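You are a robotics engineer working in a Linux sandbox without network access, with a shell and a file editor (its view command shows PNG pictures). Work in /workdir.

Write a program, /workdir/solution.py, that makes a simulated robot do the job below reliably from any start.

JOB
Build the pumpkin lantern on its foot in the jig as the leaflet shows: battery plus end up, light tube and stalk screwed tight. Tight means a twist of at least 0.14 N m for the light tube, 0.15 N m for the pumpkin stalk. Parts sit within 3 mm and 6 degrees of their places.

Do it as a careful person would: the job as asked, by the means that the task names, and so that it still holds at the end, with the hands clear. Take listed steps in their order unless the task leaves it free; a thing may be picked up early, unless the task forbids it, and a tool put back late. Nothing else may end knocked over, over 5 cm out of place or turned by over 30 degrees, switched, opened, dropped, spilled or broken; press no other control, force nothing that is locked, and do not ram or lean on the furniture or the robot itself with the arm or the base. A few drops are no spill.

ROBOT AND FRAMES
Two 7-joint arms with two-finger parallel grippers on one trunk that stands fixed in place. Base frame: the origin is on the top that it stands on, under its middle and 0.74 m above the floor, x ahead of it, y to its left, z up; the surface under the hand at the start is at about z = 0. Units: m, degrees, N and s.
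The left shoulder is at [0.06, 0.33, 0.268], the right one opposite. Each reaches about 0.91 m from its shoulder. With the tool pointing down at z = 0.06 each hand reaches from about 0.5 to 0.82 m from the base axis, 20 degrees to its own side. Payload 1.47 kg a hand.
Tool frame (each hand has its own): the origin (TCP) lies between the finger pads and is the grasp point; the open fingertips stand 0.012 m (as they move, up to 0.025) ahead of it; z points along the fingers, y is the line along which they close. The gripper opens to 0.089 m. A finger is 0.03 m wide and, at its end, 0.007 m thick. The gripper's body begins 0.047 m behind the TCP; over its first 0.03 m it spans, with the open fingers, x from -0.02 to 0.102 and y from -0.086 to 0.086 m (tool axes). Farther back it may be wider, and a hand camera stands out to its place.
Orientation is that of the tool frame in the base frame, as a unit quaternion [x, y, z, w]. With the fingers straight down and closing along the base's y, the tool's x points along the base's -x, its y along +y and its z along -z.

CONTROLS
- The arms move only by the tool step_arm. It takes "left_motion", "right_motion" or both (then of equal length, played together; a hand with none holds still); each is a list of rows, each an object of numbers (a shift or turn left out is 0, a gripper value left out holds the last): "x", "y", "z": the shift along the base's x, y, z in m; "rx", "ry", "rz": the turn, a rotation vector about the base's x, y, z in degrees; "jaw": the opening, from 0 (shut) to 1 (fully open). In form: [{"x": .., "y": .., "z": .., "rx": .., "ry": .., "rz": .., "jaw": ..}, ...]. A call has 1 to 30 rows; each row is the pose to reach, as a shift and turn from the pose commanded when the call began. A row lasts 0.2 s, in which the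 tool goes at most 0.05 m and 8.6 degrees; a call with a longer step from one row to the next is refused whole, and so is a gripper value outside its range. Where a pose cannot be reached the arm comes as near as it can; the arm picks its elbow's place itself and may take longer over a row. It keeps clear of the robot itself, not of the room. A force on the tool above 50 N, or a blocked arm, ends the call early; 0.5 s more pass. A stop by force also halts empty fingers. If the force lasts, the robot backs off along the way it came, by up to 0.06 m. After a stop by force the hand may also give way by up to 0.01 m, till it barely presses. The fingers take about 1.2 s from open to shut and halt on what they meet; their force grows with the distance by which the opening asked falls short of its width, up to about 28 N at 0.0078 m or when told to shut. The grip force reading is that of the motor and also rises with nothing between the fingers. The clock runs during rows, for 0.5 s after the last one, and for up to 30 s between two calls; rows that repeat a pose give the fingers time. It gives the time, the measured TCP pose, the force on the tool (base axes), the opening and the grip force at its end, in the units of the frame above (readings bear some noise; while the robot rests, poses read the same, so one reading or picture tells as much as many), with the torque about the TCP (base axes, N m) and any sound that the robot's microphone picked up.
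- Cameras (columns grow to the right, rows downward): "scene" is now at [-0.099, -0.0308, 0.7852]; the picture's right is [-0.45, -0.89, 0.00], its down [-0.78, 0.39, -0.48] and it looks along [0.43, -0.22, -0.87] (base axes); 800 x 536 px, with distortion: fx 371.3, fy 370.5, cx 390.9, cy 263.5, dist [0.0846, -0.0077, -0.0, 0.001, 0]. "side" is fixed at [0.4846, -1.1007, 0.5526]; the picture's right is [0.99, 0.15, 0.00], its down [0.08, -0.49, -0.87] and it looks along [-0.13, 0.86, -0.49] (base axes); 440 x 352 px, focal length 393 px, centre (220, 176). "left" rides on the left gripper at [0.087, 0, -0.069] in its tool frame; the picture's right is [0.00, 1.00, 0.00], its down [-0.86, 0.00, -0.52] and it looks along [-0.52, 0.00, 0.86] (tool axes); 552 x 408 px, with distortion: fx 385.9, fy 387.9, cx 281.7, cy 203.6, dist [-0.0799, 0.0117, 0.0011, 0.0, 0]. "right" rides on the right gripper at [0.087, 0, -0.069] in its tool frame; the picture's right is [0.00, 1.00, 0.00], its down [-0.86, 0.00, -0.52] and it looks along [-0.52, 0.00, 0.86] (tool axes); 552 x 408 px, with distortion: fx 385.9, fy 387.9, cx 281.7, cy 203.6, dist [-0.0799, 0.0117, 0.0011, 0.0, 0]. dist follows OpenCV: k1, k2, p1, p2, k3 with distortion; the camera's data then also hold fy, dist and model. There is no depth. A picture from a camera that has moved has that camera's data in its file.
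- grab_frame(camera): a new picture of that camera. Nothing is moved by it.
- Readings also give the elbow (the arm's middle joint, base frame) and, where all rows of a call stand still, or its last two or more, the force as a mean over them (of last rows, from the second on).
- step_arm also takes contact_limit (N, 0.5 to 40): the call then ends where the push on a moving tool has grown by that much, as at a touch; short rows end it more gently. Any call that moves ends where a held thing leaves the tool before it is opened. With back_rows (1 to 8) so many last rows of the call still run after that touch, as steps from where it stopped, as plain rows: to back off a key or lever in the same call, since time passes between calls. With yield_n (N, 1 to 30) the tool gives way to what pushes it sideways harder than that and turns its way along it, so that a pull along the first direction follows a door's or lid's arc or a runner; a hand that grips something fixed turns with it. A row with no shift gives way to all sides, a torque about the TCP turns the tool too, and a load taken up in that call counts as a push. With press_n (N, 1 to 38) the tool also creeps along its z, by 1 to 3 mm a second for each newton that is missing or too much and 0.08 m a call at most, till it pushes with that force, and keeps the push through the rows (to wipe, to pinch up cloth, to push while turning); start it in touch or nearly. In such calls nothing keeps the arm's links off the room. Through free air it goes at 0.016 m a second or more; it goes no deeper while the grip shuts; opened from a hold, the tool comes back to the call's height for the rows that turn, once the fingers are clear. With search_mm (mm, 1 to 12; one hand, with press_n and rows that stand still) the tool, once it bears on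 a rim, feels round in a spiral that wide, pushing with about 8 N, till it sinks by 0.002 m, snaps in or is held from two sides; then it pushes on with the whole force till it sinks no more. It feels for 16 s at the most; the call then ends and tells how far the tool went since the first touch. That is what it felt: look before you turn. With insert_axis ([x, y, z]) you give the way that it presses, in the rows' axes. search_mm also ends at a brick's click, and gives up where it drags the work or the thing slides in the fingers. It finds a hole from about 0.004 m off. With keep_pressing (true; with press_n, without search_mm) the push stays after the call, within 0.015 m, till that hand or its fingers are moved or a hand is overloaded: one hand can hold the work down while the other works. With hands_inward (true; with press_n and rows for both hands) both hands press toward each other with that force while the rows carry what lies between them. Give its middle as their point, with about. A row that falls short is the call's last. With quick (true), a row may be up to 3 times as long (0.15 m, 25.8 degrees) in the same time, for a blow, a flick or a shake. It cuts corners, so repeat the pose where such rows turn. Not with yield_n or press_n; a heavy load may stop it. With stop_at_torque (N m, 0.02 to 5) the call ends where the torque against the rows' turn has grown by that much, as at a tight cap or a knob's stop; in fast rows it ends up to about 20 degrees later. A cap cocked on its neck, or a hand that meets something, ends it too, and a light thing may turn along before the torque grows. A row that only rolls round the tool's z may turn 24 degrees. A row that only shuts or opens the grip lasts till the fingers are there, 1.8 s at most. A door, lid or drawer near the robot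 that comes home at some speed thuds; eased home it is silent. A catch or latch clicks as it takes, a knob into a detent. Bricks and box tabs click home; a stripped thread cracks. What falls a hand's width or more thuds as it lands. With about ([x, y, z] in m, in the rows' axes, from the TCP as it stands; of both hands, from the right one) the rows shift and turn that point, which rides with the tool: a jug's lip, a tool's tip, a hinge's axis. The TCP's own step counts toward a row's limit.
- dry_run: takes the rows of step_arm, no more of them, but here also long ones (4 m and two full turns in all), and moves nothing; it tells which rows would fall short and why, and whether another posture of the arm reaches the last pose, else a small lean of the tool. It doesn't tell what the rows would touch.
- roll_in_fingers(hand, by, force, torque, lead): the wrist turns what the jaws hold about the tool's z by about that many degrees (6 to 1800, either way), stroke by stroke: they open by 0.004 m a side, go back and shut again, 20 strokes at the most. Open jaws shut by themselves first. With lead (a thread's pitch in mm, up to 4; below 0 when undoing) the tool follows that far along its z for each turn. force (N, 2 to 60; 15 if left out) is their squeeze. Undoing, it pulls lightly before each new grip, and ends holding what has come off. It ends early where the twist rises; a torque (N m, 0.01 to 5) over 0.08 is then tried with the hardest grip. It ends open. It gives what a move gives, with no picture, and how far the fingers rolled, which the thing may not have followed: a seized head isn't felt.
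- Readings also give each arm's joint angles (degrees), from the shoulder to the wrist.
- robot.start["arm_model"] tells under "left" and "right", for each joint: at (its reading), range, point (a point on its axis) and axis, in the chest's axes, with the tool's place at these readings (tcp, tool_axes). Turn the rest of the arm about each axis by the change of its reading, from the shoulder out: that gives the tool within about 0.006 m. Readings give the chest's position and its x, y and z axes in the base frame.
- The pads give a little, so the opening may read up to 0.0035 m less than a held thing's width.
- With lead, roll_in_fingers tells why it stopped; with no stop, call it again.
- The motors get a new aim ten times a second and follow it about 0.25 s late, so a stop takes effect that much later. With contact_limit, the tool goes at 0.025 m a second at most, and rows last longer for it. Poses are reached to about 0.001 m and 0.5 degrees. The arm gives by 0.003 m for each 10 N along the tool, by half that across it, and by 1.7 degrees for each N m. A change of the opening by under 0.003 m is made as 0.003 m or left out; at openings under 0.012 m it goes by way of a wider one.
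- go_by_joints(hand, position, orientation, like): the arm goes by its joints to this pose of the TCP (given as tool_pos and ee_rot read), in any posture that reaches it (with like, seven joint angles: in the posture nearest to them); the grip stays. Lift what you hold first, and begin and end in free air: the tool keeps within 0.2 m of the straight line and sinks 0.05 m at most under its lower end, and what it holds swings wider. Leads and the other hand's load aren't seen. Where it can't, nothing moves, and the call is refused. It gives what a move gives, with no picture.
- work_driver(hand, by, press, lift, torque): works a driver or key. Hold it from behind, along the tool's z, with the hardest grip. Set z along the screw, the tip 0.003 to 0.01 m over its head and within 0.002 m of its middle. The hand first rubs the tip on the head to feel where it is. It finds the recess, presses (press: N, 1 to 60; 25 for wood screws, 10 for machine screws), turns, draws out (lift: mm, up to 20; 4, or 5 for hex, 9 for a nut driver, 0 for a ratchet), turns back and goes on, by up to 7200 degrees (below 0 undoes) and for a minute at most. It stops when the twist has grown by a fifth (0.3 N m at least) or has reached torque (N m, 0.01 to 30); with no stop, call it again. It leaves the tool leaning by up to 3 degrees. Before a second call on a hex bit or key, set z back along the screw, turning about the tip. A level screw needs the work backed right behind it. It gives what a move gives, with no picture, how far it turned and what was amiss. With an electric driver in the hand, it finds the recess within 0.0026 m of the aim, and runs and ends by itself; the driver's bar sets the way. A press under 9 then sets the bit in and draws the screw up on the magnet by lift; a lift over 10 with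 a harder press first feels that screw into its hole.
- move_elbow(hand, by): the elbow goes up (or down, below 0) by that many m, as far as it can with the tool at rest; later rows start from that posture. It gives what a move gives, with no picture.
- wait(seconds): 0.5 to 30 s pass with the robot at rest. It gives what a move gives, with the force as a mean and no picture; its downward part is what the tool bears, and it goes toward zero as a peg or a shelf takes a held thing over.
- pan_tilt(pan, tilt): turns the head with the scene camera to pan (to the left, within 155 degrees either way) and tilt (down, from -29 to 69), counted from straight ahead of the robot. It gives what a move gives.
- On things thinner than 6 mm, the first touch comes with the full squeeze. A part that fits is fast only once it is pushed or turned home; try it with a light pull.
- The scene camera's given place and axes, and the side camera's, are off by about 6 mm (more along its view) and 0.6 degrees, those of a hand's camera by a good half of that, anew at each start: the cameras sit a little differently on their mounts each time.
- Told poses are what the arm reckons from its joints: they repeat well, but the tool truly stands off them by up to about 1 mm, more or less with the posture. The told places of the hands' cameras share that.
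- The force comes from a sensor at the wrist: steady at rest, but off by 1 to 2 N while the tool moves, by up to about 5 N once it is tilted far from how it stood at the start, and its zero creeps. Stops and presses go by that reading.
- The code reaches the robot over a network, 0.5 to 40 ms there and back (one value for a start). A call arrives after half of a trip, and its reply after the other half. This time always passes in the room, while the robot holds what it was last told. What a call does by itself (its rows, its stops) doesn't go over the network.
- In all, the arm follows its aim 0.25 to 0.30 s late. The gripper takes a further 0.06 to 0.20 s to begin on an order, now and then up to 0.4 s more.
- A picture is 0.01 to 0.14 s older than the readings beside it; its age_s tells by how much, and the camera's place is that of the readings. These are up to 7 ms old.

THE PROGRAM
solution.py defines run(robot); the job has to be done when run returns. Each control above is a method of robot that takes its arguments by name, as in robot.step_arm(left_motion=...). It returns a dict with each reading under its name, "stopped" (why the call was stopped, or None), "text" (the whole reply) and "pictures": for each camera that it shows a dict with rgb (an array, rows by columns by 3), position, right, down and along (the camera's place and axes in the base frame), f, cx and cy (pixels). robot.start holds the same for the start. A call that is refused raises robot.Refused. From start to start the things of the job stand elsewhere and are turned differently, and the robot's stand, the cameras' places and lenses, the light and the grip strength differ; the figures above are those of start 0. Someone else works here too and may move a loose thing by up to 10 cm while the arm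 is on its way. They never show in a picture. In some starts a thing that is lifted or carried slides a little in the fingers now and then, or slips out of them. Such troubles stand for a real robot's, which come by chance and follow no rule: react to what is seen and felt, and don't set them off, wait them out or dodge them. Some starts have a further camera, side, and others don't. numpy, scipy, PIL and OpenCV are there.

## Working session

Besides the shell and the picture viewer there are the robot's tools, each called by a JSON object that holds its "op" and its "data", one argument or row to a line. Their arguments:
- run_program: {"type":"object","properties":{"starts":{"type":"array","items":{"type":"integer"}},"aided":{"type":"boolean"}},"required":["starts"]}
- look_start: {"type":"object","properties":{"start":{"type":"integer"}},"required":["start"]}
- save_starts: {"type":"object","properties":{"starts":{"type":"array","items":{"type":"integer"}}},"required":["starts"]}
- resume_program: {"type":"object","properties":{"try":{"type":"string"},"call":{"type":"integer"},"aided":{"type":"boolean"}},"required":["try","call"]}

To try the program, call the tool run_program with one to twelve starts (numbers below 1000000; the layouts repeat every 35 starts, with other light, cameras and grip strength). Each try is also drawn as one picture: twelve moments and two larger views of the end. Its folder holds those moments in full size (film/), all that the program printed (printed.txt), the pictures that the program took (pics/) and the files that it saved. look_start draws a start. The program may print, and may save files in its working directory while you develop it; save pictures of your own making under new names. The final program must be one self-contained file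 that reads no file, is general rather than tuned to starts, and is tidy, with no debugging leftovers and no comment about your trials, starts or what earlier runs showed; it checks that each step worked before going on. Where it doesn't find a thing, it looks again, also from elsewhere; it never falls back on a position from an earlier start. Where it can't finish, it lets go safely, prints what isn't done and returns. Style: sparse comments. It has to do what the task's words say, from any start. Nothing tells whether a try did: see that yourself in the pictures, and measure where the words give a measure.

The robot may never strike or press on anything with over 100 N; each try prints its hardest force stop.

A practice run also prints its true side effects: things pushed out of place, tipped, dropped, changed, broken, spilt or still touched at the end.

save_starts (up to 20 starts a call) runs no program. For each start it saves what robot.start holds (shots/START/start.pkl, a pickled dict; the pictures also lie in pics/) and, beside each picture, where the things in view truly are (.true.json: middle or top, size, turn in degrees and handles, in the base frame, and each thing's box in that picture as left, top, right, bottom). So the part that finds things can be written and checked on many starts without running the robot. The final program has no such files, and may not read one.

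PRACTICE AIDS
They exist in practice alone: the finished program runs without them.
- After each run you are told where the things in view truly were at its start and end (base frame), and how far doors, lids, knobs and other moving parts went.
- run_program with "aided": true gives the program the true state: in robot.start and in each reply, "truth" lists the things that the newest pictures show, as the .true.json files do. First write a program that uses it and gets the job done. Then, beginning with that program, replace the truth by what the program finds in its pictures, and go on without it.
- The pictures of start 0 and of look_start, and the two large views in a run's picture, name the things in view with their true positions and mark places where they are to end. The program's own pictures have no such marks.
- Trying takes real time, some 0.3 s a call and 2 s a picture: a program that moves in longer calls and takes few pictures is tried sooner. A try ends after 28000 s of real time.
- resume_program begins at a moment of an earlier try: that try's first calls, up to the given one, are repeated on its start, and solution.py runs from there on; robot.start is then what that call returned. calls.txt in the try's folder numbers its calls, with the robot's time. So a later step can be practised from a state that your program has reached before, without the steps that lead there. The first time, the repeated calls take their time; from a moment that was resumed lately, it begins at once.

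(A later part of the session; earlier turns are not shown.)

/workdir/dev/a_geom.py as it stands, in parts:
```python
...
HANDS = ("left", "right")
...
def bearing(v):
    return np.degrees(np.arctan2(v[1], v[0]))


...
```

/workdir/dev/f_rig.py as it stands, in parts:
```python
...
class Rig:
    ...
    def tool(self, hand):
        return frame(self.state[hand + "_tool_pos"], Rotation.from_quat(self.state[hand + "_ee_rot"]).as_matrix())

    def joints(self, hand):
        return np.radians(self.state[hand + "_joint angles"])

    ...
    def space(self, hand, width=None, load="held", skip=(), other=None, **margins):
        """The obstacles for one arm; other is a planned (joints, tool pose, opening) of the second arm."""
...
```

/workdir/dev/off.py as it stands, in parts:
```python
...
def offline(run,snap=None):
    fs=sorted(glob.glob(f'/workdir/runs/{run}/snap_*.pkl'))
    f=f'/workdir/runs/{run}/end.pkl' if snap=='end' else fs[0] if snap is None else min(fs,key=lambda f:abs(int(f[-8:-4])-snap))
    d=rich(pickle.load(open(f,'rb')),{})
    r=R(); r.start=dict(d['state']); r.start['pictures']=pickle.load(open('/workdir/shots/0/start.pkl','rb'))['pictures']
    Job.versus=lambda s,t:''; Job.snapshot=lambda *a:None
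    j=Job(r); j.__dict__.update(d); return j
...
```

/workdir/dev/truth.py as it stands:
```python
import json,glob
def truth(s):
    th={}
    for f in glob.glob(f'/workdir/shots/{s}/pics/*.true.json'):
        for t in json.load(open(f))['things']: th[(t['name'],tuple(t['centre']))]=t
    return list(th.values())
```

{"op": "run_program", "data": {
  "starts": [0,1,2,5,6,7,10,24],
  "aided": true
}}

```text
start 0: the program ran to its end; ended at 932 s after 477 calls; force stops 0; side effects: none; picture: runs/021_start0/film.png
truly, at the start (base frame, m): battery middle [0.228, 0.014, 0.025], turned -60.0 degrees; pumpkin lobe middle [0.181, -0.192, 0.019], turned -117.0 degrees; pumpkin lobe middle [0.262, -0.363, 0.019], turned 27.0 degrees; pumpkin lobe middle [0.389, -0.054, 0.019], turned 11.0 degrees; pumpkin lobe middle [0.422, -0.305, 0.019], turned 82.0 degrees; pumpkin lobe middle [0.486, -0.251, 0.019], turned 116.0 degrees; pumpkin lobe middle [0.548, -0.093, 0.019], turned 54.0 degrees; pumpkin crown middle [0.166, 0.066, 0.012], turned 125.0 degrees; pumpkin leaf middle [0.605, -0.524, 0.004], turned -19.0 degrees; light tube middle [0.578, -0.358, 0.016], turned -61.0 degrees; pumpkin stalk middle [0.782, -0.235, 0.016], turned -160.0 degrees; lantern foot middle [0.375, -0.191, 0.016], turned -45.0 degrees; lantern leaflet middle [0.628, 0.026, 0.133], turned -49.0 degrees
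truly, at the end (base frame, m): battery middle [0.374, -0.19, 0.029], turned -103.0 degrees; pumpkin lobe middle [0.407, -0.223, 0.06], turned -45.0 degrees; pumpkin lobe middle [0.363, -0.235, 0.06], turned -105.0 degrees; pumpkin lobe middle [0.419, -0.179, 0.06], turned 15.0 degrees; pumpkin lobe middle [0.386, -0.146, 0.06], turned 75.0 degrees; pumpkin lobe middle [0.33, -0.202, 0.06], turned -164.0 degrees; pumpkin lobe middle [0.342, -0.158, 0.06], turned 135.0 degrees; pumpkin crown middle [0.375, -0.19, 0.119], turned 108.0 degrees; pumpkin leaf middle [0.387, -0.207, 0.135], turned -54.0 degrees; light tube middle [0.374, -0.191, 0.085], turned 74.0 degrees; pumpkin stalk middle [0.374, -0.191, 0.155], turned -92.0 degrees; lantern leaflet middle [0.628, 0.026, 0.133], turned -49.0 degrees
add: the lobe has slid in the right hand
examine: the stalk is not seen in the right hand
The lantern is built.

start 1: the program ran to its end; ended at 976 s after 524 calls; force stops 0; side effects: none; picture: runs/021_start1/film.png
truly, at the start (base frame, m): battery middle [0.41, 0.295, 0.025], turned 83.0 degrees; pumpkin lobe middle [0.22, 0.332, 0.019], turned 64.0 degrees; pumpkin lobe middle [0.508, 0.486, 0.019], turned 125.0 degrees; pumpkin lobe middle [0.767, 0.247, 0.019], turned -150.0 degrees; pumpkin lobe middle [0.257, 0.223, 0.019], turned 59.0 degrees; pumpkin lobe middle [0.295, -0.004, 0.037], turned 22.0 degrees; pumpkin lobe middle [0.424, 0.078, 0.019], turned -101.0 degrees; pumpkin crown middle [0.619, 0.386, 0.012], turned -176.0 degrees; pumpkin leaf middle [0.264, 0.102, 0.004], turned 137.0 degrees; light tube middle [0.358, 0.029, 0.016], turned -142.0 degrees; pumpkin stalk middle [0.182, -0.15, 0.016], turned -5.0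 degrees; lantern leaflet middle [0.602, -0.052, 0.133], turned -134.0 degrees; lantern foot middle [0.375, 0.191, 0.016], turned -135.0 degrees
truly, at the end (base frame, m): battery middle [0.375, 0.191, 0.029], turned 67.0 degrees; pumpkin lobe middle [0.42, 0.179, 0.06], turned -15.0 degrees; pumpkin lobe middle [0.343, 0.159, 0.06], turned -135.0 degrees; pumpkin lobe middle [0.331, 0.203, 0.06], turned 165.0 degrees; pumpkin lobe middle [0.408, 0.224, 0.06], turned 45.0 degrees; pumpkin lobe middle [0.363, 0.236, 0.06], turned 105.0 degrees; pumpkin lobe middle [0.387, 0.147, 0.06], turned -75.0 degrees; pumpkin crown middle [0.376, 0.191, 0.119], turned -163.0 degrees; pumpkin leaf middle [0.36, 0.177, 0.135], turned -140.0 degrees; light tube middle [0.375, 0.191, 0.085], turned 136.0 degrees; pumpkin stalk middle [0.375, 0.191, 0.155], turned 64.0 degrees; lantern leaflet middle [0.602, -0.052, 0.133], turned -134.0 degrees
add: no way was found to grip the light tube
add: the lobe slipped out of the left hand
add: the left hand closed to 0 mm, not 26 mm
add: the crown is not where it was
The lantern is built.

start 2: the program ran to its end; ended at 945 s after 486 calls; force stops 0; side effects: none; picture: runs/021_start2/film.png
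truly, at the start (base frame, m): battery middle [0.083, -0.005, 0.025], turned -147.0 degrees; pumpkin lobe middle [0.189, 0.031, 0.019], turned 28.0 degrees; pumpkin lobe middle [0.404, 0.162, 0.019], turned 20.0 degrees; pumpkin lobe middle [0.173, -0.104, 0.019], turned 30.0 degrees; pumpkin lobe middle [0.285, -0.406, 0.019], turned -105.0 degrees; pumpkin lobe middle [0.327, -0.199, 0.019], turned -63.0 degrees; pumpkin lobe middle [0.24, -0.206, 0.019], turned -175.0 degrees; pumpkin crown middle [0.298, 0.274, 0.012], turned -93.0 degrees; pumpkin leaf middle [0.386, -0.368, 0.004], turned -136.0 degrees; light tube middle [0.178, -0.391, 0.016], turned 0.0 degrees; pumpkin stalk middle [0.416, -0.224, 0.016], turned 43.0 degrees; lantern foot middle [0.33, -0.1, 0.016], turned -90.0 degrees; lantern leaflet middle [0.609, -0.138, 0.133], turned -92.0 degrees
truly, at the end (base frame, m): battery middle [0.331, -0.1, 0.029], turned -145.0 degrees; pumpkin lobe middle [0.29, -0.123, 0.06], turned -150.0 degrees; pumpkin lobe middle [0.33, -0.147, 0.06], turned -90.0 degrees; pumpkin lobe middle [0.33, -0.054, 0.06], turned 90.0 degrees; pumpkin lobe middle [0.29, -0.077, 0.06], turned 150.0 degrees; pumpkin lobe middle [0.37, -0.077, 0.06], turned 30.0 degrees; pumpkin lobe middle [0.37, -0.124, 0.06], turned -30.0 degrees; pumpkin crown middle [0.33, -0.1, 0.119], turned -179.0 degrees; pumpkin leaf middle [0.333, -0.12, 0.135], turned -84.0 degrees; light tube middle [0.33, -0.1, 0.085], turned 97.0 degrees; pumpkin stalk middle [0.33, -0.1, 0.155], turned 67.0 degrees
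add: the lobe slipped out of the left hand
The lantern is built.

start 5: the program ran to its end; ended at 916 s after 459 calls; force stops 0; side effects: none; picture: runs/021_start5/film.png
truly, at the start (base frame, m): battery middle [0.375, -0.058, 0.025], turned -169.0 degrees; pumpkin lobe middle [0.204, 0.12, 0.019], turned -123.0 degrees; pumpkin lobe middle [0.215, -0.213, 0.019], turned 136.0 degrees; pumpkin lobe middle [0.27, 0.059, 0.019], turned -35.0 degrees; pumpkin lobe middle [0.727, -0.429, 0.019], turned 40.0 degrees; pumpkin lobe middle [0.443, -0.288, 0.019], turned -91.0 degrees; pumpkin lobe middle [0.322, -0.409, 0.019], turned 135.0 degrees; pumpkin crown middle [0.055, -0.116, 0.012], turned -169.0 degrees; pumpkin leaf middle [0.559, -0.152, 0.004], turned -140.0 degrees; light tube middle [0.205, -0.303, 0.016], turned 68.0 degrees; pumpkin stalk middle [0.458, -0.074, 0.016], turned 86.0 degrees; lantern leaflet middle [0.634, 0.002, 0.133], turned -42.0 degrees; lantern foot middle [0.375, -0.191, 0.016], turned -45.0 degrees
truly, at the end (base frame, m): battery middle [0.375, -0.191, 0.029], turned 175.0 degrees; pumpkin lobe middle [0.407, -0.224, 0.06], turned -46.0 degrees; pumpkin lobe middle [0.343, -0.157, 0.06], turned 134.0 degrees; pumpkin lobe middle [0.33, -0.202, 0.06], turned -166.0 degrees; pumpkin lobe middle [0.362, -0.235, 0.06], turned -106.0 degrees; pumpkin lobe middle [0.388, -0.147, 0.06], turned 74.0 degrees; pumpkin lobe middle [0.42, -0.18, 0.06], turned 13.0 degrees; pumpkin crown middle [0.375, -0.191, 0.119], turned -118.0 degrees; pumpkin leaf middle [0.39, -0.205, 0.135], turned -45.0 degrees; light tube middle [0.375, -0.191, 0.085], turned 87.0 degrees; pumpkin stalk middle [0.375, -0.191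, 0.155], turned 28.0 degrees
The lantern is built.

start 6: the program ran to its end; ended at 884 s after 434 calls; force stops 0; side effects: none; picture: runs/021_start6/film.png
truly, at the start (base frame, m): battery middle [0.349, -0.062, 0.025], turned -6.0 degrees; pumpkin lobe middle [0.075, -0.078, 0.019], turned 60.0 degrees; pumpkin lobe middle [0.16, -0.183, 0.019], turned 107.0 degrees; pumpkin lobe middle [0.316, 0.01, 0.037], turned 138.0 degrees; pumpkin lobe middle [0.233, -0.273, 0.019], turned -138.0 degrees; pumpkin lobe middle [0.559, -0.189, 0.019], turned -141.0 degrees; pumpkin lobe middle [0.599, -0.526, 0.019], turned -140.0 degrees; pumpkin crown middle [0.205, 0.165, 0.012], turned 137.0 degrees; pumpkin leaf middle [0.543, -0.424, 0.004], turned -20.0 degrees; light tube middle [0.397, -0.344, 0.016], turned -50.0 degrees; pumpkin stalk middle [0.707, -0.406, 0.016], turned -151.0 degrees; lantern leaflet middle [0.555, 0.095, 0.133], turned -49.0 degrees; lantern foot middle [0.375, -0.191, 0.016], turned -45.0 degrees
truly, at the end (base frame, m): battery middle [0.376, -0.19, 0.029], turned -23.0 degrees; pumpkin lobe middle [0.363, -0.235, 0.06], turned -105.0 degrees; pumpkin lobe middle [0.408, -0.223, 0.06], turned -44.0 degrees; pumpkin lobe middle [0.342, -0.158, 0.06], turned 135.0 degrees; pumpkin lobe middle [0.387, -0.146, 0.06], turned 75.0 degrees; pumpkin lobe middle [0.419, -0.178, 0.06], turned 16.0 degrees; pumpkin lobe middle [0.33, -0.203, 0.06], turned -165.0 degrees; pumpkin crown middle [0.375, -0.191, 0.119], turned 122.0 degrees; pumpkin leaf middle [0.387, -0.207, 0.135], turned -56.0 degrees; light tube middle [0.375, -0.19, 0.085], turned 135.0 degrees; pumpkin stalk middle [0.375, -0.19, 0.155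], turned -155.0 degrees; lantern leaflet middle [0.555, 0.095, 0.133], turned -49.0 degrees
The lantern is built.

start 7: the program ran to its end; ended at 524 s after 375 calls; force stops 0; side effects: none; picture: runs/021_start7/film.png
truly, at the start (base frame, m): battery middle [0.437, 0.063, 0.025], turned -143.0 degrees; pumpkin lobe middle [0.168, 0.191, 0.019], turned -20.0 degrees; pumpkin lobe middle [0.229, 0.237, 0.019], turned 25.0 degrees; pumpkin lobe middle [0.509, 0.436, 0.019], turned -167.0 degrees; pumpkin lobe middle [0.044, 0.121, 0.019], turned -75.0 degrees; pumpkin lobe middle [0.326, -0.028, 0.019], turned -53.0 degrees; pumpkin lobe middle [0.367, 0.196, 0.019], turned 34.0 degrees; pumpkin crown middle [0.69, 0.325, 0.012], turned -64.0 degrees; pumpkin leaf middle [0.039, -0.147, 0.004], turned 68.0 degrees; light tube middle [0.261, 0.001, 0.016], turned -163.0 degrees; pumpkin stalk middle [0.103, -0.051, 0.016], turned 25.0 degrees; lantern leaflet middle [0.6, -0.043, 0.133], turned -132.0 degrees; lantern foot middle [0.304, 0.12, 0.016], turned -135.0 degrees
truly, at the end (base frame, m): battery middle [0.304, 0.119, 0.029], turned -158.0 degrees; pumpkin lobe middle [0.168, 0.191, 0.019], turned -20.0 degrees; pumpkin lobe middle [0.229, 0.237, 0.019], turned 25.0 degrees; pumpkin lobe middle [0.509, 0.436, 0.019], turned -167.0 degrees; pumpkin lobe middle [0.044, 0.121, 0.019], turned -75.0 degrees; pumpkin lobe middle [0.356, -0.05, 0.019], turned 66.0 degrees; pumpkin lobe middle [0.367, 0.196, 0.019], turned 34.0 degrees; pumpkin crown middle [0.69, 0.325, 0.012], turned -64.0 degrees; pumpkin leaf middle [0.039, -0.147, 0.004], turned 68.0 degrees; light tube middle [0.231, -0.327, 0.016], turned -124.0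 degrees; pumpkin stalk middle [0.103, -0.051, 0.016], turned 25.0 degrees
add: no way was found to grip the light tube
add: the lobe slipped out of the left hand
add: the light tube could not be taken in a way that serves
add: the light tube slipped out of the right hand
recover: the right hand stopped on its way out: stopped in row 3 (right hand): the held thing left the tool; the commanded pose is now the measured one
add: the right hand closed to 0 mm, not 32 mm
add: the light tube is not where it was
add: no way was found to grip the light tube
add: no way was found to grip the light tube
add: no way was found to grip the light tube
Not done: the light tube is not on; the lobe is not on; the crown is not on; the leaf is not on; the stalk is not on

start 10: the program ran to its end; ended at 921 s after 478 calls; force stops 0; side effects: none; picture: runs/021_start10/film.png
truly, at the start (base frame, m): battery middle [0.525, 0.162, 0.025], turned 149.0 degrees; pumpkin lobe middle [0.277, 0.412, 0.019], turned 8.0 degrees; pumpkin lobe middle [0.394, 0.288, 0.019], turned 91.0 degrees; pumpkin lobe middle [0.587, 0.181, 0.019], turned -19.0 degrees; pumpkin lobe middle [0.291, 0.096, 0.019], turned 179.0 degrees; pumpkin lobe middle [0.223, 0.274, 0.019], turned -76.0 degrees; pumpkin lobe middle [0.267, 0.13, 0.025], turned 104.0 degrees; pumpkin crown middle [0.715, 0.303, 0.012], turned -1.0 degrees; pumpkin leaf middle [0.125, -0.098, 0.004], turned 98.0 degrees; light tube middle [0.093, 0.07, 0.016], turned 54.0 degrees; pumpkin stalk middle [0.27, -0.07, 0.016], turned -129.0 degrees; lantern leaflet middle [0.571, -0.06, 0.133], turned -134.0 degrees; lantern foot middle [0.375, 0.191, 0.016], turned -135.0 degrees
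truly, at the end (base frame, m): battery middle [0.375, 0.191, 0.029], turned 165.0 degrees; pumpkin lobe middle [0.342, 0.158, 0.06], turned -136.0 degrees; pumpkin lobe middle [0.419, 0.178, 0.06], turned -16.0 degrees; pumpkin lobe middle [0.408, 0.223, 0.06], turned 44.0 degrees; pumpkin lobe middle [0.386, 0.146, 0.06], turned -76.0 degrees; pumpkin lobe middle [0.363, 0.235, 0.06], turned 105.0 degrees; pumpkin lobe middle [0.33, 0.203, 0.06], turned 165.0 degrees; pumpkin crown middle [0.375, 0.19, 0.119], turned 14.0 degrees; pumpkin leaf middle [0.36, 0.176, 0.135], turned -136.0 degrees; light tube middle [0.375, 0.191, 0.085], turned 136.0 degrees; pumpkin stalk middle [0.375, 0.191, 0.155], turned 166.0 degrees; lantern leaflet middle [0.571, -0.06, 0.133], turned -134.0 degrees
add: the lobe is not where it was
The lantern is built.

start 24: the program ran to its end; ended at 915 s after 466 calls; force stops 0; side effects: none; picture: runs/021_start24/film.png
truly, at the start (base frame, m): battery middle [0.116, 0.004, 0.025], turned -164.0 degrees; pumpkin lobe middle [0.327, -0.077, 0.019], turned -93.0 degrees; pumpkin lobe middle [0.236, 0.1, 0.019], turned -21.0 degrees; pumpkin lobe middle [0.139, -0.165, 0.019], turned -159.0 degrees; pumpkin lobe middle [0.286, -0.476, 0.019], turned -3.0 degrees; pumpkin lobe middle [0.721, -0.217, 0.019], turned -59.0 degrees; pumpkin lobe middle [0.466, -0.019, 0.02], turned 93.0 degrees; pumpkin crown middle [-0.009, -0.135, 0.012], turned -33.0 degrees; pumpkin leaf middle [0.655, -0.333, 0.004], turned 13.0 degrees; light tube middle [0.6, -0.414, 0.016], turned 20.0 degrees; pumpkin stalk middle [0.409, -0.29, 0.016], turned -79.0 degrees; lantern leaflet middle [0.575, 0.045, 0.133], turned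 -45.0 degrees; lantern foot middle [0.375, -0.191, 0.016], turned -45.0 degrees
truly, at the end (base frame, m): battery middle [0.375, -0.191, 0.029], turned -176.0 degrees; pumpkin lobe middle [0.386, -0.146, 0.06], turned 76.0 degrees; pumpkin lobe middle [0.331, -0.204, 0.06], turned -163.0 degrees; pumpkin lobe middle [0.408, -0.222, 0.06], turned -43.0 degrees; pumpkin lobe middle [0.42, -0.178, 0.06], turned 16.0 degrees; pumpkin lobe middle [0.342, -0.159, 0.06], turned 136.0 degrees; pumpkin lobe middle [0.364, -0.236, 0.06], turned -103.0 degrees; pumpkin crown middle [0.375, -0.19, 0.119], turned 111.0 degrees; pumpkin leaf middle [0.389, -0.205, 0.135], turned -48.0 degrees; light tube middle [0.375, -0.191, 0.085], turned 165.0 degrees; pumpkin stalk middle [0.375, -0.191, 0.155], turned -80.0 degrees; lantern leaflet middle [0.575, 0.045, 0.133], turned -45.0 degrees
add: the lobe slipped out of the right hand
The lantern is built.
```

```bash
cd /workdir; for s in 0 6 2 1 5 10 24; do echo == $s; sed -n '/=== add crown/,$p' runs/021_start$s/log.txt | grep -v "] grip\|forces\|stopped roll" | cut -c1-190; done
```

```text
== 0
[635] === add crown 3
[644] pick crown left q0.75 d0.9 a0.0 tilt0 w0.026 True [0.17 0.06 0.01] [15. 15.] | err [-1.06 -1.13 -0.07] tilt 0/0
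[654] held crown left ['l'] q0.68 s0.79 [-0.54  0.82  0.05] [ 0.18  0.68 -0.07] | err [-1.44 -1.03 -0.41] tilt 1/0
[660] down left [ 0.52 -0.02 -1.17] F [ 0.3 -0.2  0.6] M [ 0.07  0.09 -0.01] 0.025 True ['hardest press of base, trunk or arm so far: 31 N']
[666] review [('lobe', 1.0), ('lobe', 1.0), ('battery', 1.0), ('lobe', 0.9), ('lobe', 0.96), ('lobe', 0.87), ('lobe', 0.87), ('crown', 0.98)]
[666] === add leaf 2
[676] pick leaf right q0.91 d0.4 a0.1 tilt0 w0.022 True [ 0.6  -0.52  0.  ] [ 1.75 15.  ] | err [-1.28 -0.57 -1.94] tilt 0/0
[685] held leaf right ['r'] q0.20 s0.87 [ 0.57  0.31 -0.54] [-0.06 -1.04 -0.23] | err [ 1.75  1.84 -0.88] tilt 1/1
[700] held leaf right ['r', 'l'] q0.44 s0.57 [ 0.82  0.4  -1.09] [-0.13  0.55  7.47] | err [-0.22 -0.47  0.06] tilt 0/2
[705] down right [ 0.41  0.47 -0.46] F [-0.7 -0.4  1.6] M [ 0.02 -0.04 -0.01] 0.0211 True ['hardest press of base, trunk or arm so far: 31 N']
[710] review [('lobe', 0.95), ('lobe', 0.97), ('battery', 1.0), ('lobe', 0.88), ('lobe', 1.0), ('lobe', 0.97), ('crown', 0.95), ('lobe', 1.0), ('leaf', 0.93)]
[710] === add stalk 1
[720] pick stalk right q0.82 d1.5 a0.0 tilt20 w0.023 False [ 0.78 -0.23  0.01] [ 7.96 15.  ] | err [ 1.16  0.4  -2.76] tilt 0/0
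[729] held stalk right ['r'] q0.12 s0.77 [ 0.78 -0.14 -0.12] [ 0.01  0.   -0.04] | err [-2.19  3.02 -3.34] tilt 0/0
[740] held stalk right ['r', 'l'] q0.13 s0.53 [ 1.71 -0.29 -1.81] [ 0.02 -1.9   1.36] | err [-2.79  1.93 -1.42] tilt 2/0
[740] TROUBLE examine the stalk is not seen in the right hand | examine:1693
[758] pick stalk right q0.88 d0.3 a0.0 tilt0 w0.023 True [ 0.73 -0.33  0.01] [11.56 15.  ] | err [-0.44 -1.2  -2.  ] tilt 0/0
[767] held stalk right ['r'] q0.73 s0.90 [-0.76  1.03 -0.44] [ 0.02 -0.    0.22] | err [ 0.63 -0.77 -0.86] tilt 0/1
[771] down right [ 0.94 -0.6   6.63] F [-1.6 -0.8  0.6] M [ 0.04 -0.03 -0.04] 0.024 True ['hardest press of base, trunk or arm so far: 31 N']
[834] roll right [ -1.46   0.47 180.79] F [-0.2 -0.2  0.1] M [ 0.02 -0.02 -0.03] 0.0358 False ['hardest press of base, trunk or arm so far: 31 N', 'fingers rolled: 1100.0', 'strokes: 7']
[895] roll right [ -1.15   1.88 180.49] F [-0.1 -0.1  0.4] M [ 0.01  0.01 -0.02] 0.0355 False ['hardest press of base, trunk or arm so far: 31 N', 'fingers rolled: 900.0', 'strokes: 6']
[919] roll right [ -1.22   1.53 180.29] F [-0.7  0.3  0.6] M [-0.06 -0.08 -0.03] 0.0346 True ['hardest press of base, trunk or arm so far: 31 N', 'fingers rolled: 133.0', 'strokes: 3']
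[924] proud -0.46626848995642844 True
[929] review [('leaf', 0.74), ('lobe', 0.89), ('lobe', 0.99), ('battery', 1.0), ('lobe', 0.81), ('lobe', 1.0), ('lobe', 0.93), ('crown', 0.96), ('lobe', 1.0)]
[932] cpu 53.343681452 wall 3018.628885269165 1060.1183252334595 MB 401
[932] TROUBLE run None | 
== 6
[603] === add crown 3
[620] pick crown right q0.61 d0.9 a0.0 tilt0 w0.026 True [0.21 0.16 0.01] [15. 15.] | err [ 1.26 -1.04 -0.62] tilt 0/0
[630] held crown right ['r'] q0.65 s0.77 [ 0.02  2.   -0.86] [ 0.32  1.   -0.06] | err [ 0.69 -1.09 -0.05] tilt 1/0
[637] down right [ 0.52 -0.26 -0.3 ] F [ 0.  -0.7  0.4] M [ 0.08 -0.01  0.  ] 0.024 True []
[644] review [('lobe', 0.9), ('lobe', 1.0), ('lobe', 1.0), ('lobe', 0.95), ('battery', 1.0), ('lobe', 0.92), ('lobe', 0.96), ('crown', 0.97)]
[644] === add leaf 2
[655] pick leaf right q0.76 d1.1 a0.2 tilt0 w0.022 True [ 0.54 -0.42  0.  ] [ 3.14 15.  ] | err [ 0.65 -1.2  -0.55] tilt 0/0
[664] held leaf right ['r'] q0.95 s0.86 [ 0.18  0.41 -0.04] [ 0.39 -1.18  2.75] | err [ 0.52  0.08 -0.53] tilt 1/0
[668] down right [-0.16  0.67 -0.77] F [-0.8 -1.2  0.9] M [0.11 0.02 0.  ] 0.0216 True []
[674] review [('lobe', 0.92), ('lobe', 1.0), ('lobe', 1.0), ('lobe', 0.92), ('battery', 1.0), ('lobe', 0.92), ('lobe', 0.96), ('crown', 0.99), ('leaf', 0.94)]
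[674] === add stalk 1
[682] pick stalk right q0.85 d0.4 a0.0 tilt0 w0.023 True [ 0.71 -0.41  0.01] [13.14 15.  ] | err [ 1.43 -0.99 -0.62] tilt 0/0
[692] held stalk right ['r'] q0.88 s0.92 [ 0.88  0.74 -0.85] [ 0.26  0.39 -0.13] | err [ 1.12 -1.28 -0.55] tilt 1/0
[695] down right [ 0.43  0.44 11.58] F [-0.7 -0.4  0.8] M [0.01 0.02 0.  ] 0.0236 True []
[712] felt right [ 2.32 -2.17  6.38] F [-2.3  1.1  7.2] M [ 0.18 -0.05 -0.01] 0.0228 False ['the right tool went since the first touch: [0.0012, -0.0032, -0.0049]']
[714] down right [ 1.92 -2.82  6.19] F [-0.9  0.3  0.9] M [ 0.16 -0.02 -0.02] 0.0228 True []
[776] roll right [  1.49   0.63 183.14] F [ 0.  -0.3 -0.3] M [ 0.02  0.01 -0.01] 0.0348 False ['fingers rolled: 1000.0', 'strokes: 7']
[836] roll right [  0.69  -0.27 182.64] F [ 0.1 -0.4 -0.2] M [ 0.05  0.01 -0.01] 0.0348 False ['fingers rolled: 900.0', 'strokes: 6']
[870] roll right [  0.72   0.72 181.94] F [-0.4 -0.4 -0.1] M [ 0.05 -0.07 -0.01] 0.0348 True ['fingers rolled: 264.0', 'strokes: 4']
[875] proud 0.08085034044241768 True
[881] review [('lobe', 0.91), ('lobe', 1.0), ('lobe', 1.0), ('lobe', 0.89), ('leaf', 0.75), ('battery', 1.0), ('lobe', 0.89), ('lobe', 0.96), ('crown', 0.96)]
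[884] cpu 52.723798164 wall 3037.858569383621 963.4323184490204 MB 378
[884] TROUBLE run None | 
== 2
[681] === add crown 3
[689] pick crown right q0.72 d0.5 a0.0 tilt0 w0.026 True [0.3  0.27 0.01] [11.74 15.  ] | err [-2.44  0.87 -0.57] tilt 0/0
[698] held crown right ['r'] q0.73 s0.78 [ 0.01  0.39 -0.52] [-0.03  0.34  0.06] | err [-0.98  1.42 -0.25] tilt 1/0
[704] down right [-1.06 -0.74 -0.86] F [-0.2 -0.5  0.4] M [0.06 0.02 0.01] 0.024 True []
[709] review [('lobe', 0.89), ('lobe', 1.0), ('lobe', 0.93), ('lobe', 1.0), ('lobe', 1.0), ('battery', 1.0), ('lobe', 0.93), ('crown', 0.98)]
[709] === add leaf 2
[719] pick leaf right q0.91 d0.2 a0.1 tilt0 w0.022 True [ 0.39 -0.36  0.  ] [ 2.99 15.  ] | err [-1.07  1.8  -0.71] tilt 0/0
[728] held leaf right ['r'] q0.87 s0.89 [-0.6  -0.3   0.57] [ 0.01 -0.61  0.26] | err [-2.42  1.21 -1.59] tilt 1/0
[733] down right [-0.95  0.14 -1.9 ] F [-0.4 -0.3  0.8] M [-0.04  0.   -0.01] 0.0211 True []
[738] review [('lobe', 0.88), ('lobe', 1.0), ('lobe', 0.92), ('crown', 0.96), ('lobe', 0.95), ('lobe', 1.0), ('battery', 1.0), ('lobe', 0.94), ('leaf', 0.87)]
[738] === add stalk 1
[751] pick stalk right q0.87 d1.5 a0.0 tilt0 w0.023 True [ 0.41 -0.22  0.02] [14.18 15.  ] | err [-0.95  0.71  0.42] tilt 0/0
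[760] held stalk right ['r'] q0.57 s0.94 [-0.61 -0.44  0.64] [ 0.1  -0.84 -0.3 ] | err [-1.18  1.5  -0.13] tilt 1/0
[770] held stalk right ['r', 'l'] q0.68 s0.59 [-0.32 -0.45  0.2 ] [ 0.12 -0.86 -0.46] | err [-0.84  1.43  0.11] tilt 1/0
[774] down right [0.56 0.52 7.11] F [ 0.2 -1.   0.1] M [0.08 0.04 0.  ] 0.024 True []
[836] roll right [  1.05   0.78 185.49] F [ 0.  -0.3 -0.6] M [0.04 0.01 0.  ] 0.0355 False ['fingers rolled: 1020.0', 'strokes: 7']
[896] roll right [  1.17   1.37 181.99] F [ 0.1 -0.1 -0.6] M [ 0.02  0.01 -0.01] 0.0343 False ['fingers rolled: 900.0', 'strokes: 6']
[931] roll right [  1.48   1.76 181.29] F [ 0.2  0.1 -0.3] M [ 0.    0.02 -0.02] 0.0343 True ['fingers rolled: 264.0', 'strokes: 4']
[936] proud -0.3709763404508848 True
[942] review [('leaf', 0.87), ('lobe', 0.88), ('lobe', 1.0), ('lobe', 0.86), ('crown', 0.91), ('lobe', 0.91), ('lobe', 1.0), ('battery', 1.0), ('lobe', 0.94)]
[945] cpu 59.853492669 wall 3017.895482778549 1047.301514863968 MB 398
[945] TROUBLE run None | 
== 1
[701] === add crown 3
[713] pick crown left q0.89 d0.0 a0.0 tilt0 w0.026 True [0.62 0.39 0.01] [15. 15.] | err [ 3.92 52.23  0.3 ] tilt 0/0
[719] TROUBLE add the left hand closed to 0 mm, not 26 mm | grip:1568 < pick:1628 < fetch:1840 < add:2030
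[720] === add crown 3
[724] TROUBLE add the crown is not where it was | pick:1600 < fetch:1840 < add:2030
[724] === add crown 3
[733] pick crown left q0.88 d0.1 a0.0 tilt0 w0.026 True [0.62 0.33 0.01] [15. 15.] | err [ 0.84 -0.17  0.04] tilt 0/0
[742] held crown left ['l'] q0.72 s0.73 [ 0.45 -0.66 -0.33] [ 0.26  0.88 -0.34] | err [0.56 0.42 0.05] tilt 1/0
[747] down left [-0.13 -0.27 -0.31] F [0.2 0.3 0.6] M [-0.02  0.05 -0.01] 0.025 True []
[754] review [('battery', 1.0), ('lobe', 1.0), ('lobe', 1.0), ('lobe', 0.96), ('lobe', 0.93), ('lobe', 0.97), ('lobe', 0.89), ('crown', 0.99)]
[754] === add leaf 2
[765] pick leaf left q0.80 d0.4 a0.4 tilt0 w0.022 True [0.27 0.1  0.  ] [2.88 2.93] | err [ 1.19 -0.33 -0.14] tilt 0/0
[775] held leaf left ['l'] q0.88 s0.88 [ 1.22 -0.32  0.5 ] [-0.06  0.    0.4 ] | err [ 0.74  0.17 -1.17] tilt 0/0
[780] down left [-0.09  0.91 -0.9 ] F [ 0.1 -0.1  1.3] M [-0.04  0.02  0.  ] 0.0215 True []
[787] review [('battery', 1.0), ('crown', 0.98), ('lobe', 1.0), ('lobe', 1.0), ('lobe', 0.98), ('lobe', 0.92), ('lobe', 0.97), ('lobe', 0.91), ('leaf', 0.93)]
[787] === add stalk 1
[794] pick stalk left q0.88 d0.4 a0.0 tilt0 w0.023 True [ 0.18 -0.15  0.01] [13.45 15.  ] | err [ 1.6  -0.22 -0.32] tilt 0/0
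[804] held stalk left ['l'] q0.72 s0.85 [ 0.95 -0.44  0.04] [ 0.04  0.22 -0.73] | err [ 0.77 -0.21 -0.76] tilt 0/0
[808] down left [-0.22  0.17  6.76] F [-0.5  0.3  1.1] M [-0.04  0.04  0.  ] 0.0226 True []
[869] roll left [  0.53  -0.34 181.23] F [0.3 0.2 0.1] M [-0.04  0.03  0.  ] 0.0347 False ['fingers rolled: 970.0', 'strokes: 6']
[928] roll left [  1.3   -2.25 178.23] F [0.5 0.3 0. ] M [-0.04  0.07  0.  ] 0.0347 False ['fingers rolled: 900.0', 'strokes: 6']
[963] roll left [  0.24  -0.9  177.03] F [ 0.6  0.  -0.1] M [-0.01  0.08 -0.01] 0.0347 True ['fingers rolled: 291.0', 'strokes: 4']
[968] proud -0.3328369481831739 True
[974] review [('battery', 1.0), ('crown', 0.96), ('lobe', 1.0), ('lobe', 1.0), ('lobe', 0.95), ('leaf', 0.88), ('lobe', 0.89), ('lobe', 0.97), ('lobe', 0.93)]
[976] cpu 64.948368658 wall 3017.4127719402313 1080.3089816570282 MB 384
[976] TROUBLE run None | 
== 5
[648] === add crown 3
[658] pick crown left q0.88 d0.2 a0.0 tilt0 w0.026 True [ 0.06 -0.12  0.01] [15. 15.] | err [ 0.55 -0.66 -0.59] tilt 0/0
[669] held crown left ['l'] q0.69 s0.76 [-0.8   1.3  -0.09] [0.11 0.73 0.06] | err [ 0.91 -1.38 -0.91] tilt 1/0
[675] down left [ 0.33  0.55 -1.12] F [0.1 0.2 1.5] M [-0.05  0.07 -0.02] 0.0232 True []
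[680] review [('battery', 1.0), ('lobe', 0.8), ('lobe', 1.0), ('lobe', 0.91), ('lobe', 1.0), ('lobe', 0.93), ('lobe', 0.92), ('crown', 0.98)]
[680] === add leaf 2
[693] pick leaf right q0.88 d1.5 a0.2 tilt0 w0.022 True [ 0.56 -0.15  0.  ] [ 2.66 15.  ] | err [ 1.7  -0.78 -1.04] tilt 0/0
[707] held leaf right ['r'] q0.86 s0.87 [ 0.1  -0.66  0.39] [ 0.22 -0.82  0.15] | err [ 0.94 -0.54 -1.8 ] tilt 1/0
[713] down right [ 0.17  0.93 -1.63] F [-0.6 -0.6  1.8] M [0.   0.09 0.  ] 0.0211 True []
[717] review [('battery', 1.0), ('crown', 0.96), ('lobe', 1.0), ('lobe', 0.96), ('lobe', 0.86), ('lobe', 0.91), ('lobe', 0.91), ('lobe', 1.0), ('leaf', 0.95)]
[717] === add stalk 1
[730] pick stalk right q0.91 d0.7 a0.0 tilt0 w0.023 True [ 0.46 -0.07  0.01] [ 9.72 15.  ] | err [ 0.42 -0.88 -1.97] tilt 0/0
[739] held stalk right ['r'] q0.68 s0.87 [ 0.68 -0.52 -0.76] [ 0.21  0.03 -0.63] | err [ 0.16 -0.93 -0.92] tilt 0/0
[744] down right [-0.1   0.07  6.07] F [0.5 0.  0.5] M [0.05 0.04 0.  ] 0.0227 True []
[807] roll right [ -1.02  -0.75 179.68] F [0.4 0.3 0.2] M [-0.07  0.07  0.  ] 0.0347 False ['fingers rolled: 1020.0', 'strokes: 7']
[867] roll right [ -0.96  -0.97 176.48] F [0.7 0.2 0.3] M [-0.06  0.13  0.  ] 0.0347 False ['fingers rolled: 900.0', 'strokes: 6']
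[903] roll right [ -0.47  -1.33 175.78] F [0.6 0.2 0.5] M [-0.06  0.11  0.  ] 0.0347 True ['fingers rolled: 276.0', 'strokes: 4']
[908] proud 0.02059077182361979 True
[914] review [('leaf', 0.92), ('battery', 1.0), ('crown', 0.97), ('lobe', 1.0), ('lobe', 0.94), ('lobe', 0.87), ('lobe', 0.94), ('lobe', 0.88), ('lobe', 1.0)]
[916] cpu 50.95189478 wall 3040.343803882599 1004.5971367359161 MB 403
[916] TROUBLE run None | 
== 10
[637] === add crown 5
[648] pick crown left q0.89 d0.2 a0.0 tilt0 w0.026 True [0.71 0.3  0.01] [15. 15.] | err [-0.19  0.5  -0.05] tilt 0/0
[657] held crown left ['l'] q0.88 s0.78 [-0.23  0.52  0.13] [0.01 0.3  0.08] | err [-0.14  1.15  0.12] tilt 0/0
[663] down left [ 0.26  0.36 -1.04] F [0.2 0.5 1. ] M [-0.06  0.05  0.02] 0.0248 True []
[668] review [('lobe', 0.91), ('lobe', 0.91), ('battery', 1.0), ('lobe', 0.99), ('lobe', 1.0), ('lobe', 1.0), ('lobe', 0.94), ('crown', 0.99)]
[668] === add leaf 4
[677] pick leaf left q0.91 d0.4 a0.2 tilt0 w0.022 True [ 0.13 -0.1   0.  ] [ 3.6 15. ] | err [-0.28 -0.72 -0.11] tilt 0/0
[686] held leaf left ['l'] q0.75 s0.89 [-1.11  1.36  0.72] [ 0.03 -1.22 -0.11] | err [-1.06  0.77 -0.95] tilt 1/1
[690] down left [ 0.01  0.36 -1.51] F [0.  0.1 1.8] M [-0.03  0.1   0.02] 0.0212 True []
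[696] review [('crown', 0.97), ('lobe', 0.88), ('lobe', 0.92), ('battery', 1.0), ('lobe', 0.98), ('lobe', 1.0), ('lobe', 1.0), ('lobe', 0.95), ('leaf', 0.87)]
[696] === add stalk 3
[710] pick stalk right q0.90 d1.0 a0.0 tilt0 w0.023 True [ 0.27 -0.07  0.01] [13.74 15.  ] | err [-1.25 -1.02 -0.01] tilt 0/0
[721] held stalk right ['r'] q0.61 s0.84 [0.21 1.73 0.03] [0.25 0.82 0.3 ] | err [-2.05 -1.27 -0.13] tilt 1/0
[728] posture [ -58.  -58.   14.  114. -147.  -80.  -19.] [ -16.  -79.   13.  137.    7.   75. -167.]
[728] refused left [ -58.  -58.   14.  114. -147.  -80.  -19.] [-21. -74.  26. 133. -77.  -5. -65.]
[731] refused left [ -9. -68.  26. 132. -90.   6. -59.] [  16.  -90.   37.  153.   -7.   70. -110.]
[733] posture [ 43. -58.  25. 139. -80.  73. -68.] [  4. -79.  32. 142. -48.  38. -85.]
[735] posture [ 54. -66.  26. 150. -39.  87. -78.] [  16.  -90.   37.  153.   -7.   70. -110.]
[744] posture [ 93. -68.  17. 148. -40. 133.  89.] [   8. -112.   28.  156.  -10.   89.   19.]
[750] held stalk right ['r', 'l'] q0.79 s0.56 [ 0.6   1.67 -0.36] [ 0.21 -0.07  1.39] | err [-1.87 -1.42  0.35] tilt 0/0
[754] down right [-0.06  0.03  7.24] F [-0.7 -0.9  0.5] M [ 0.05 -0.07 -0.02] 0.0229 True []
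[814] roll right [ -1.04  -0.   181.18] F [-0.3 -0.2 -0.3] M [ 0.02 -0.05 -0.01] 0.0347 False ['fingers rolled: 940.0', 'strokes: 6']
[873] roll right [  0.03   0.04 178.58] F [ 0.3 -1.1  0.1] M [ 0.14  0.04 -0.01] 0.0353 False ['fingers rolled: 900.0', 'strokes: 6']
[909] roll right [ -0.94   1.2  176.68] F [ 0.  -0.7 -0.6] M [ 0.08 -0.01 -0.01] 0.0347 True ['fingers rolled: 318.0', 'strokes: 4']
[914] proud -0.1829977473938038 True
[919] review [('leaf', 0.93), ('crown', 0.96), ('lobe', 1.0), ('lobe', 0.84), ('battery', 1.0), ('lobe', 0.93), ('lobe', 1.0), ('lobe', 0.91), ('lobe', 0.84)]
[921] cpu 60.774788787 wall 3017.1213250160217 1057.6854434013367 MB 393
[921] TROUBLE run None | 
== 24
[614] === add crown 4
[628] pick crown left q0.80 d0.9 a0.0 tilt0 w0.026 True [-0.01 -0.13  0.01] [15. 15.] | err [0.57 0.62 0.11] tilt 0/0
[642] held crown left ['l'] q0.53 s0.74 [-1.71 -0.33  0.33] [ 0.92  2.3  -0.19] | err [-1.43 -1.24 -0.21] tilt 2/0
[666] held crown left ['l', 'r'] q0.57 s0.75 [ 0.38 -0.99  0.32] [ 0.06  0.21 -0.06] | err [-0.51  1.2  -0.21] tilt 0/0
[673] down left [ 0.18  0.01 -0.94] F [-0.5  0.   0.7] M [ 0.01  0.   -0.01] 0.0231 True []
[678] review [('lobe', 0.9), ('lobe', 1.0), ('lobe', 0.88), ('battery', 1.0), ('lobe', 0.87), ('lobe', 0.97), ('lobe', 1.0), ('crown', 0.99)]
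[678] === add leaf 3
[691] pick leaf right q0.95 d0.2 a0.2 tilt0 w0.022 True [ 0.65 -0.33  0.  ] [ 3.66 15.  ] | err [-0.51 -0.37 -0.04] tilt 0/0
[700] held leaf right ['r'] q0.95 s0.83 [ 0.31 -1.35  0.55] [-0.03 -0.66  6.34] | err [-1.81  0.91 -0.6 ] tilt 1/0
[705] down right [ 0.31  0.88 18.42] F [-0.4  0.7  0.4] M [-0.08  0.01  0.  ] 0.0204 True []
[708] stopped step_arm stopped in row 5 (right hand): it sank and bears again, or is held from two sides; the commanded pose is now the measured one
[708] felt right [-0.3   1.03 -1.28] F [-0.9  0.6  1.5] M [-0.13 -0.03  0.  ] 0.0204 True ['the right tool went since the first touch: [-0.001, 0.0002, -0.0197]']
[709] down right [-0.26  1.19 -1.28] F [-1.5  0.4  1.4] M [-0.11 -0.01  0.  ] 0.0204 True []
[716] review [('lobe', 0.91), ('lobe', 0.95), ('crown', 0.97), ('lobe', 1.0), ('battery', 1.0), ('lobe', 0.95), ('lobe', 1.0), ('lobe', 0.96), ('leaf', 0.84)]
[716] === add stalk 2
[729] pick stalk right q0.89 d1.4 a0.0 tilt0 w0.023 True [ 0.41 -0.29  0.01] [2.91 3.83] | err [-0.    0.61  0.04] tilt 0/0
[739] held stalk right ['r'] q0.93 s0.89 [ 0.21 -0.35  0.01] [ 0.08 -1.5  -0.26] | err [0.81 0.19 0.33] tilt 1/0
[743] down right [0.03 0.83 6.94] F [-0.6  0.6  0.9] M [-0.06 -0.06 -0.01] 0.0235 True []
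[806] roll right [ -1.03   0.98 183.29] F [-0.1  0.8  0. ] M [-0.12 -0.01 -0.02] 0.0359 False ['fingers rolled: 1010.0', 'strokes: 7']
[866] roll right [ -3.79   0.95 182.69] F [0.1 0.9 0. ] M [-0.13  0.03 -0.01] 0.0349 False ['fingers rolled: 900.0', 'strokes: 6']
[901] roll right [ -1.67   0.77 182.99] F [0.  0.7 0.1] M [-0.09  0.    0.  ] 0.0344 True ['fingers rolled: 259.0', 'strokes: 4']
[906] proud -0.1658742677442815 True
[912] review [('leaf', 0.92), ('lobe', 0.95), ('lobe', 0.91), ('crown', 0.98), ('lobe', 1.0), ('battery', 1.0), ('lobe', 0.97), ('lobe', 1.0), ('lobe', 0.96)]
[915] cpu 55.848052278 wall 3035.7597761154175 996.8573637008667 MB 371
[915] TROUBLE run None | 
```

```bash
cd /workdir; grep -c "hardest press" runs/021*/log.txt; grep -n -m1 -B22 "hardest press" runs/021_start0/log.txt | cut -c1-220; grep -h -c "posture\|refused" runs/021*/log.txt; grep "posture\|refused" runs/021*/log.txt | cut -c1-200; head -5 runs/021_start0/calls.txt | cut -c1-250; cat runs/021_start0/printed.txt | tail
```

```text
runs/021_start0/log.txt:12
runs/021_start1/log.txt:0
runs/021_start10/log.txt:0
runs/021_start2/log.txt:0
runs/021_start24/log.txt:0
runs/021_start5/log.txt:0
runs/021_start6/log.txt:0
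runs/021_start7/log.txt:0
24-[246] roll left [ -0.34   0.32 118.83] F [ 0.4 -0.3 -0.3] M [ 0.03  0.04 -0.01] 0.0474 True ['fingers rolled: 139.0', 'strokes: 3']
25-[252] proud -0.12408027894991736 True
26-[264] foot left 2 0.91 [ 0.27  0.23 -0.  ] 1.1086698346681259
27-[280] foot right 2 0.92 [ 0.43 -0.17  0.09] 1.31412792443338
28-[280] === add lobe 9
29-[290] pick lobe right q0.68 d2.4 a1.6 tilt2 w0.012 False [ 0.39 -0.05  0.02] [15. 15.] | err [ 0.3  -0.93  0.32] tilt 101/79
30-[294] grip right 0.0122 27.7
31-[303] held lobe right ['l', 'r'] q0.87 s0.92 [-1.51 -0.83  0.34] [ 0.16 -2.91  0.02] | err [-1.49 -0.92 -1.  ] tilt 113/67
32-[308] grip left 0.0122 27.7
33-[308] forces [-1.  -0.3 -0.1] [0.3 0.2 0.4]
34-[318] held lobe left ['l'] q0.68 s0.76 [-0.49 -0.21  0.43] [ 0.05 -0.1  -0.35] | err [ 0.43  0.23 -2.46] tilt 180/1
35-[326] down left [-0.05  0.67  1.44] F [ 0.4 -0.2  0.9] M [ 0.03 -0.02 -0.01] 0.0122 True []
36-[329] === add lobe 8
37-[340] pick lobe right q0.86 d0.6 a1.4 tilt12 w0.012 False [ 0.42 -0.3   0.02] [13.2 15. ] | err [-0.38 -0.37 -1.19] tilt 102/79
38-[345] grip right 0.0122 27.9
39-[359] held lobe right ['l', 'r'] q0.92 s0.97 [ 1.42 -0.1   5.07] [ -0.08 -30.38  -0.08] | err [-0.57 -1.29 -2.26] tilt 75/105
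40-[359] TROUBLE add the lobe has slid in the right hand | hand_over:1752 < fetch:1844 < add:2030
41-[359] === add lobe 7
42-[366] held lobe right ['l', 'r'] q0.78 s0.97 [ 0.42  0.07 -0.91] [ 0.44 -0.34  0.34] | err [ 0.07 -0.67 -0.73] tilt 60/120
43-[370] grip left 0.0122 27.7
44-[370] forces [-0.4 -0.9  0.6] [-0.3 -0.4  0. ]
45-[382] held lobe left ['l'] q0.86 s0.75 [ 0.39  0.79 -0.5 ] [-0.04 -0.36  0.31] | err [-0.57  0.01 -0.95] tilt 0/180
46:[390] down left [-0.26 -0.15 -0.29] F [ 0.3 -1.1  0. ] M [-0.06 -0.02 -0.01] 0.0122 True ['hardest press of base, trunk or arm so far: 31 N']
0
0
6
2
1
0
1
0
runs/021_start10/log.txt:[728] posture [ -58.  -58.   14.  114. -147.  -80.  -19.] [ -16.  -79.   13.  137.    7.   75. -167.]
runs/021_start10/log.txt:[728] refused left [ -58.  -58.   14.  114. -147.  -80.  -19.] [-21. -74.  26. 133. -77.  -5. -65.]
runs/021_start10/log.txt:[731] refused left [ -9. -68.  26. 132. -90.   6. -59.] [  16.  -90.   37.  153.   -7.   70. -110.]
runs/021_start10/log.txt:[733] posture [ 43. -58.  25. 139. -80.  73. -68.] [  4. -79.  32. 142. -48.  38. -85.]
runs/021_start10/log.txt:[735] posture [ 54. -66.  26. 150. -39.  87. -78.] [  16.  -90.   37.  153.   -7.   70. -110.]
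runs/021_start10/log.txt:[744] posture [ 93. -68.  17. 148. -40. 133.  89.] [   8. -112.   28.  156.  -10.   89.   19.]
runs/021_start2/log.txt:[69] posture [ 151.  -33.    6.  110.  151.  -78. -174.] [ 73. -80.  19. 133.  31.  84. -57.]
runs/021_start2/log.txt:[71] posture [  87.  -23.   14.  107.  124.  -10. -132.] [105. -24.   3. 118.  76. -17. -87.]
runs/021_start24/log.txt:[127] refused right [ 10.  20.  -4. 110. -41.  -8.  54.] [ 21.  20.  -4. 108. -95. -65.  57.]
runs/021_start6/log.txt:[117] refused right [ -2. -11.   2. 150.   2.  40. 138.] [ 22.   5.   1. 148. -12.  -9.  72.]
1 2.0 s go_by_joints
2 4.0 s go_by_joints
3 5.1 s wait
4 5.1 s grab_frame
5 7.6 s go_by_joints
add: the lobe has slid in the right hand
examine: the stalk is not seen in the right hand
The lantern is built.
```

```bash
cd /workdir; awk '$2>328 && $2<392' runs/021_start0/calls.txt | tr '\n' ';'; echo; cd dev; cat > v_tmp.py <<'E'
from world import *
j=offline('021_start0',359)
print([np.degrees(j.joints(h)).round() for h in HANDS],[j.tool(h)[:3,3] for h in HANDS]); print([l for l in j.state['text'].split('\n') if 'press' in l], j.state.keys())
for h in HANDS: print((j.space(h).why(j.joints(h))*1000).round())
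print(j.leaflet[:3,3],bearing(j.leaflet[:3,0]))
E
python3 v_tmp.py
```

```text
166 329.2 s step_arm;167 332.4 s go_by_joints;168 334.5 s go_by_joints;169 335.5 s wait;170 335.5 s grab_frame;171 336.6 s step_arm;172 338.4 s go_by_joints;173 339.3 s step_arm;174 340.4 s wait;175 340.4 s grab_frame;176 341.7 s step_arm;177 343.3 s step_arm;178 344.6 s step_arm;179 346.4 s step_arm;180 350.4 s go_by_joints;181 353.5 s go_by_joints;182 355.2 s step_arm;183 356.9 s go_by_joints;184 357.9 s wait;185 357.9 s grab_frame;186 359.0 s wait;187 359.0 s grab_frame;188 361.3 s go_by_joints;189 362.1 s step_arm;190 363.6 s go_by_joints;191 364.7 s wait;192 364.7 s grab_frame;193 365.8 s wait;194 365.8 s grab_frame;195 367.2 s step_arm;196 369.0 s step_arm;197 370.4 s step_arm;198 371.5 s step_arm;199 372.9 s step_arm;200 375.5 s go_by_joints;201 377.4 s go_by_joints;202 380.5 s go_by_joints;203 381.5 s wait;204 381.5 s grab_frame;205 382.3 s step_arm;206 387.3 s step_arm;207 389.8 s step_arm;208 391.3 s step_arm;
[array([   3.,  -32.,   -4.,  150.,   46.,   71., -110.]), array([  39.,   -1.,    1.,  145.,   86.,   33., -125.])] [array([0.36, 0.19, 0.26]), array([0.36, 0.01, 0.12])]
[] dict_keys(['stopped', 'text', 't', 'left_tool_pos', 'left_ee_rot', 'left_ft_force', 'left_moment', 'left_grip_width', 'left_gripper_force', 'left_joint angles', 'left_elbow', 'right_tool_pos', 'right_ee_rot', 'right_ft_force', 'right_moment', 'right_grip_width', 'right_gripper_force', 'right_joint angles', 'right_elbow', 'chest position', 'chest axes', 'head pan, tilt', 'truth', 'arm_model', 'left_mean force', 'right_mean force', "right joints allow a turn about the tool's z of", 'stopped in row 4 (right hand)', 'the right tool went since the first touch', 'stopped in row 5 (right hand)', 'stopped in row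 2 (right hand)', "left joints allow a turn about the tool's z of", 'stopped in row 6 (left hand)', 'fingers rolled', 'strokes', 'stopped in row 8 (left hand)'])
[[ 10. 162.  inf 323. 190.  35. 110. 164.]]
[[ 10. 162.  inf 323. 247. 361. 119. 190.]]
[0.63 0.02 0.  ] -50.00000000000001
```

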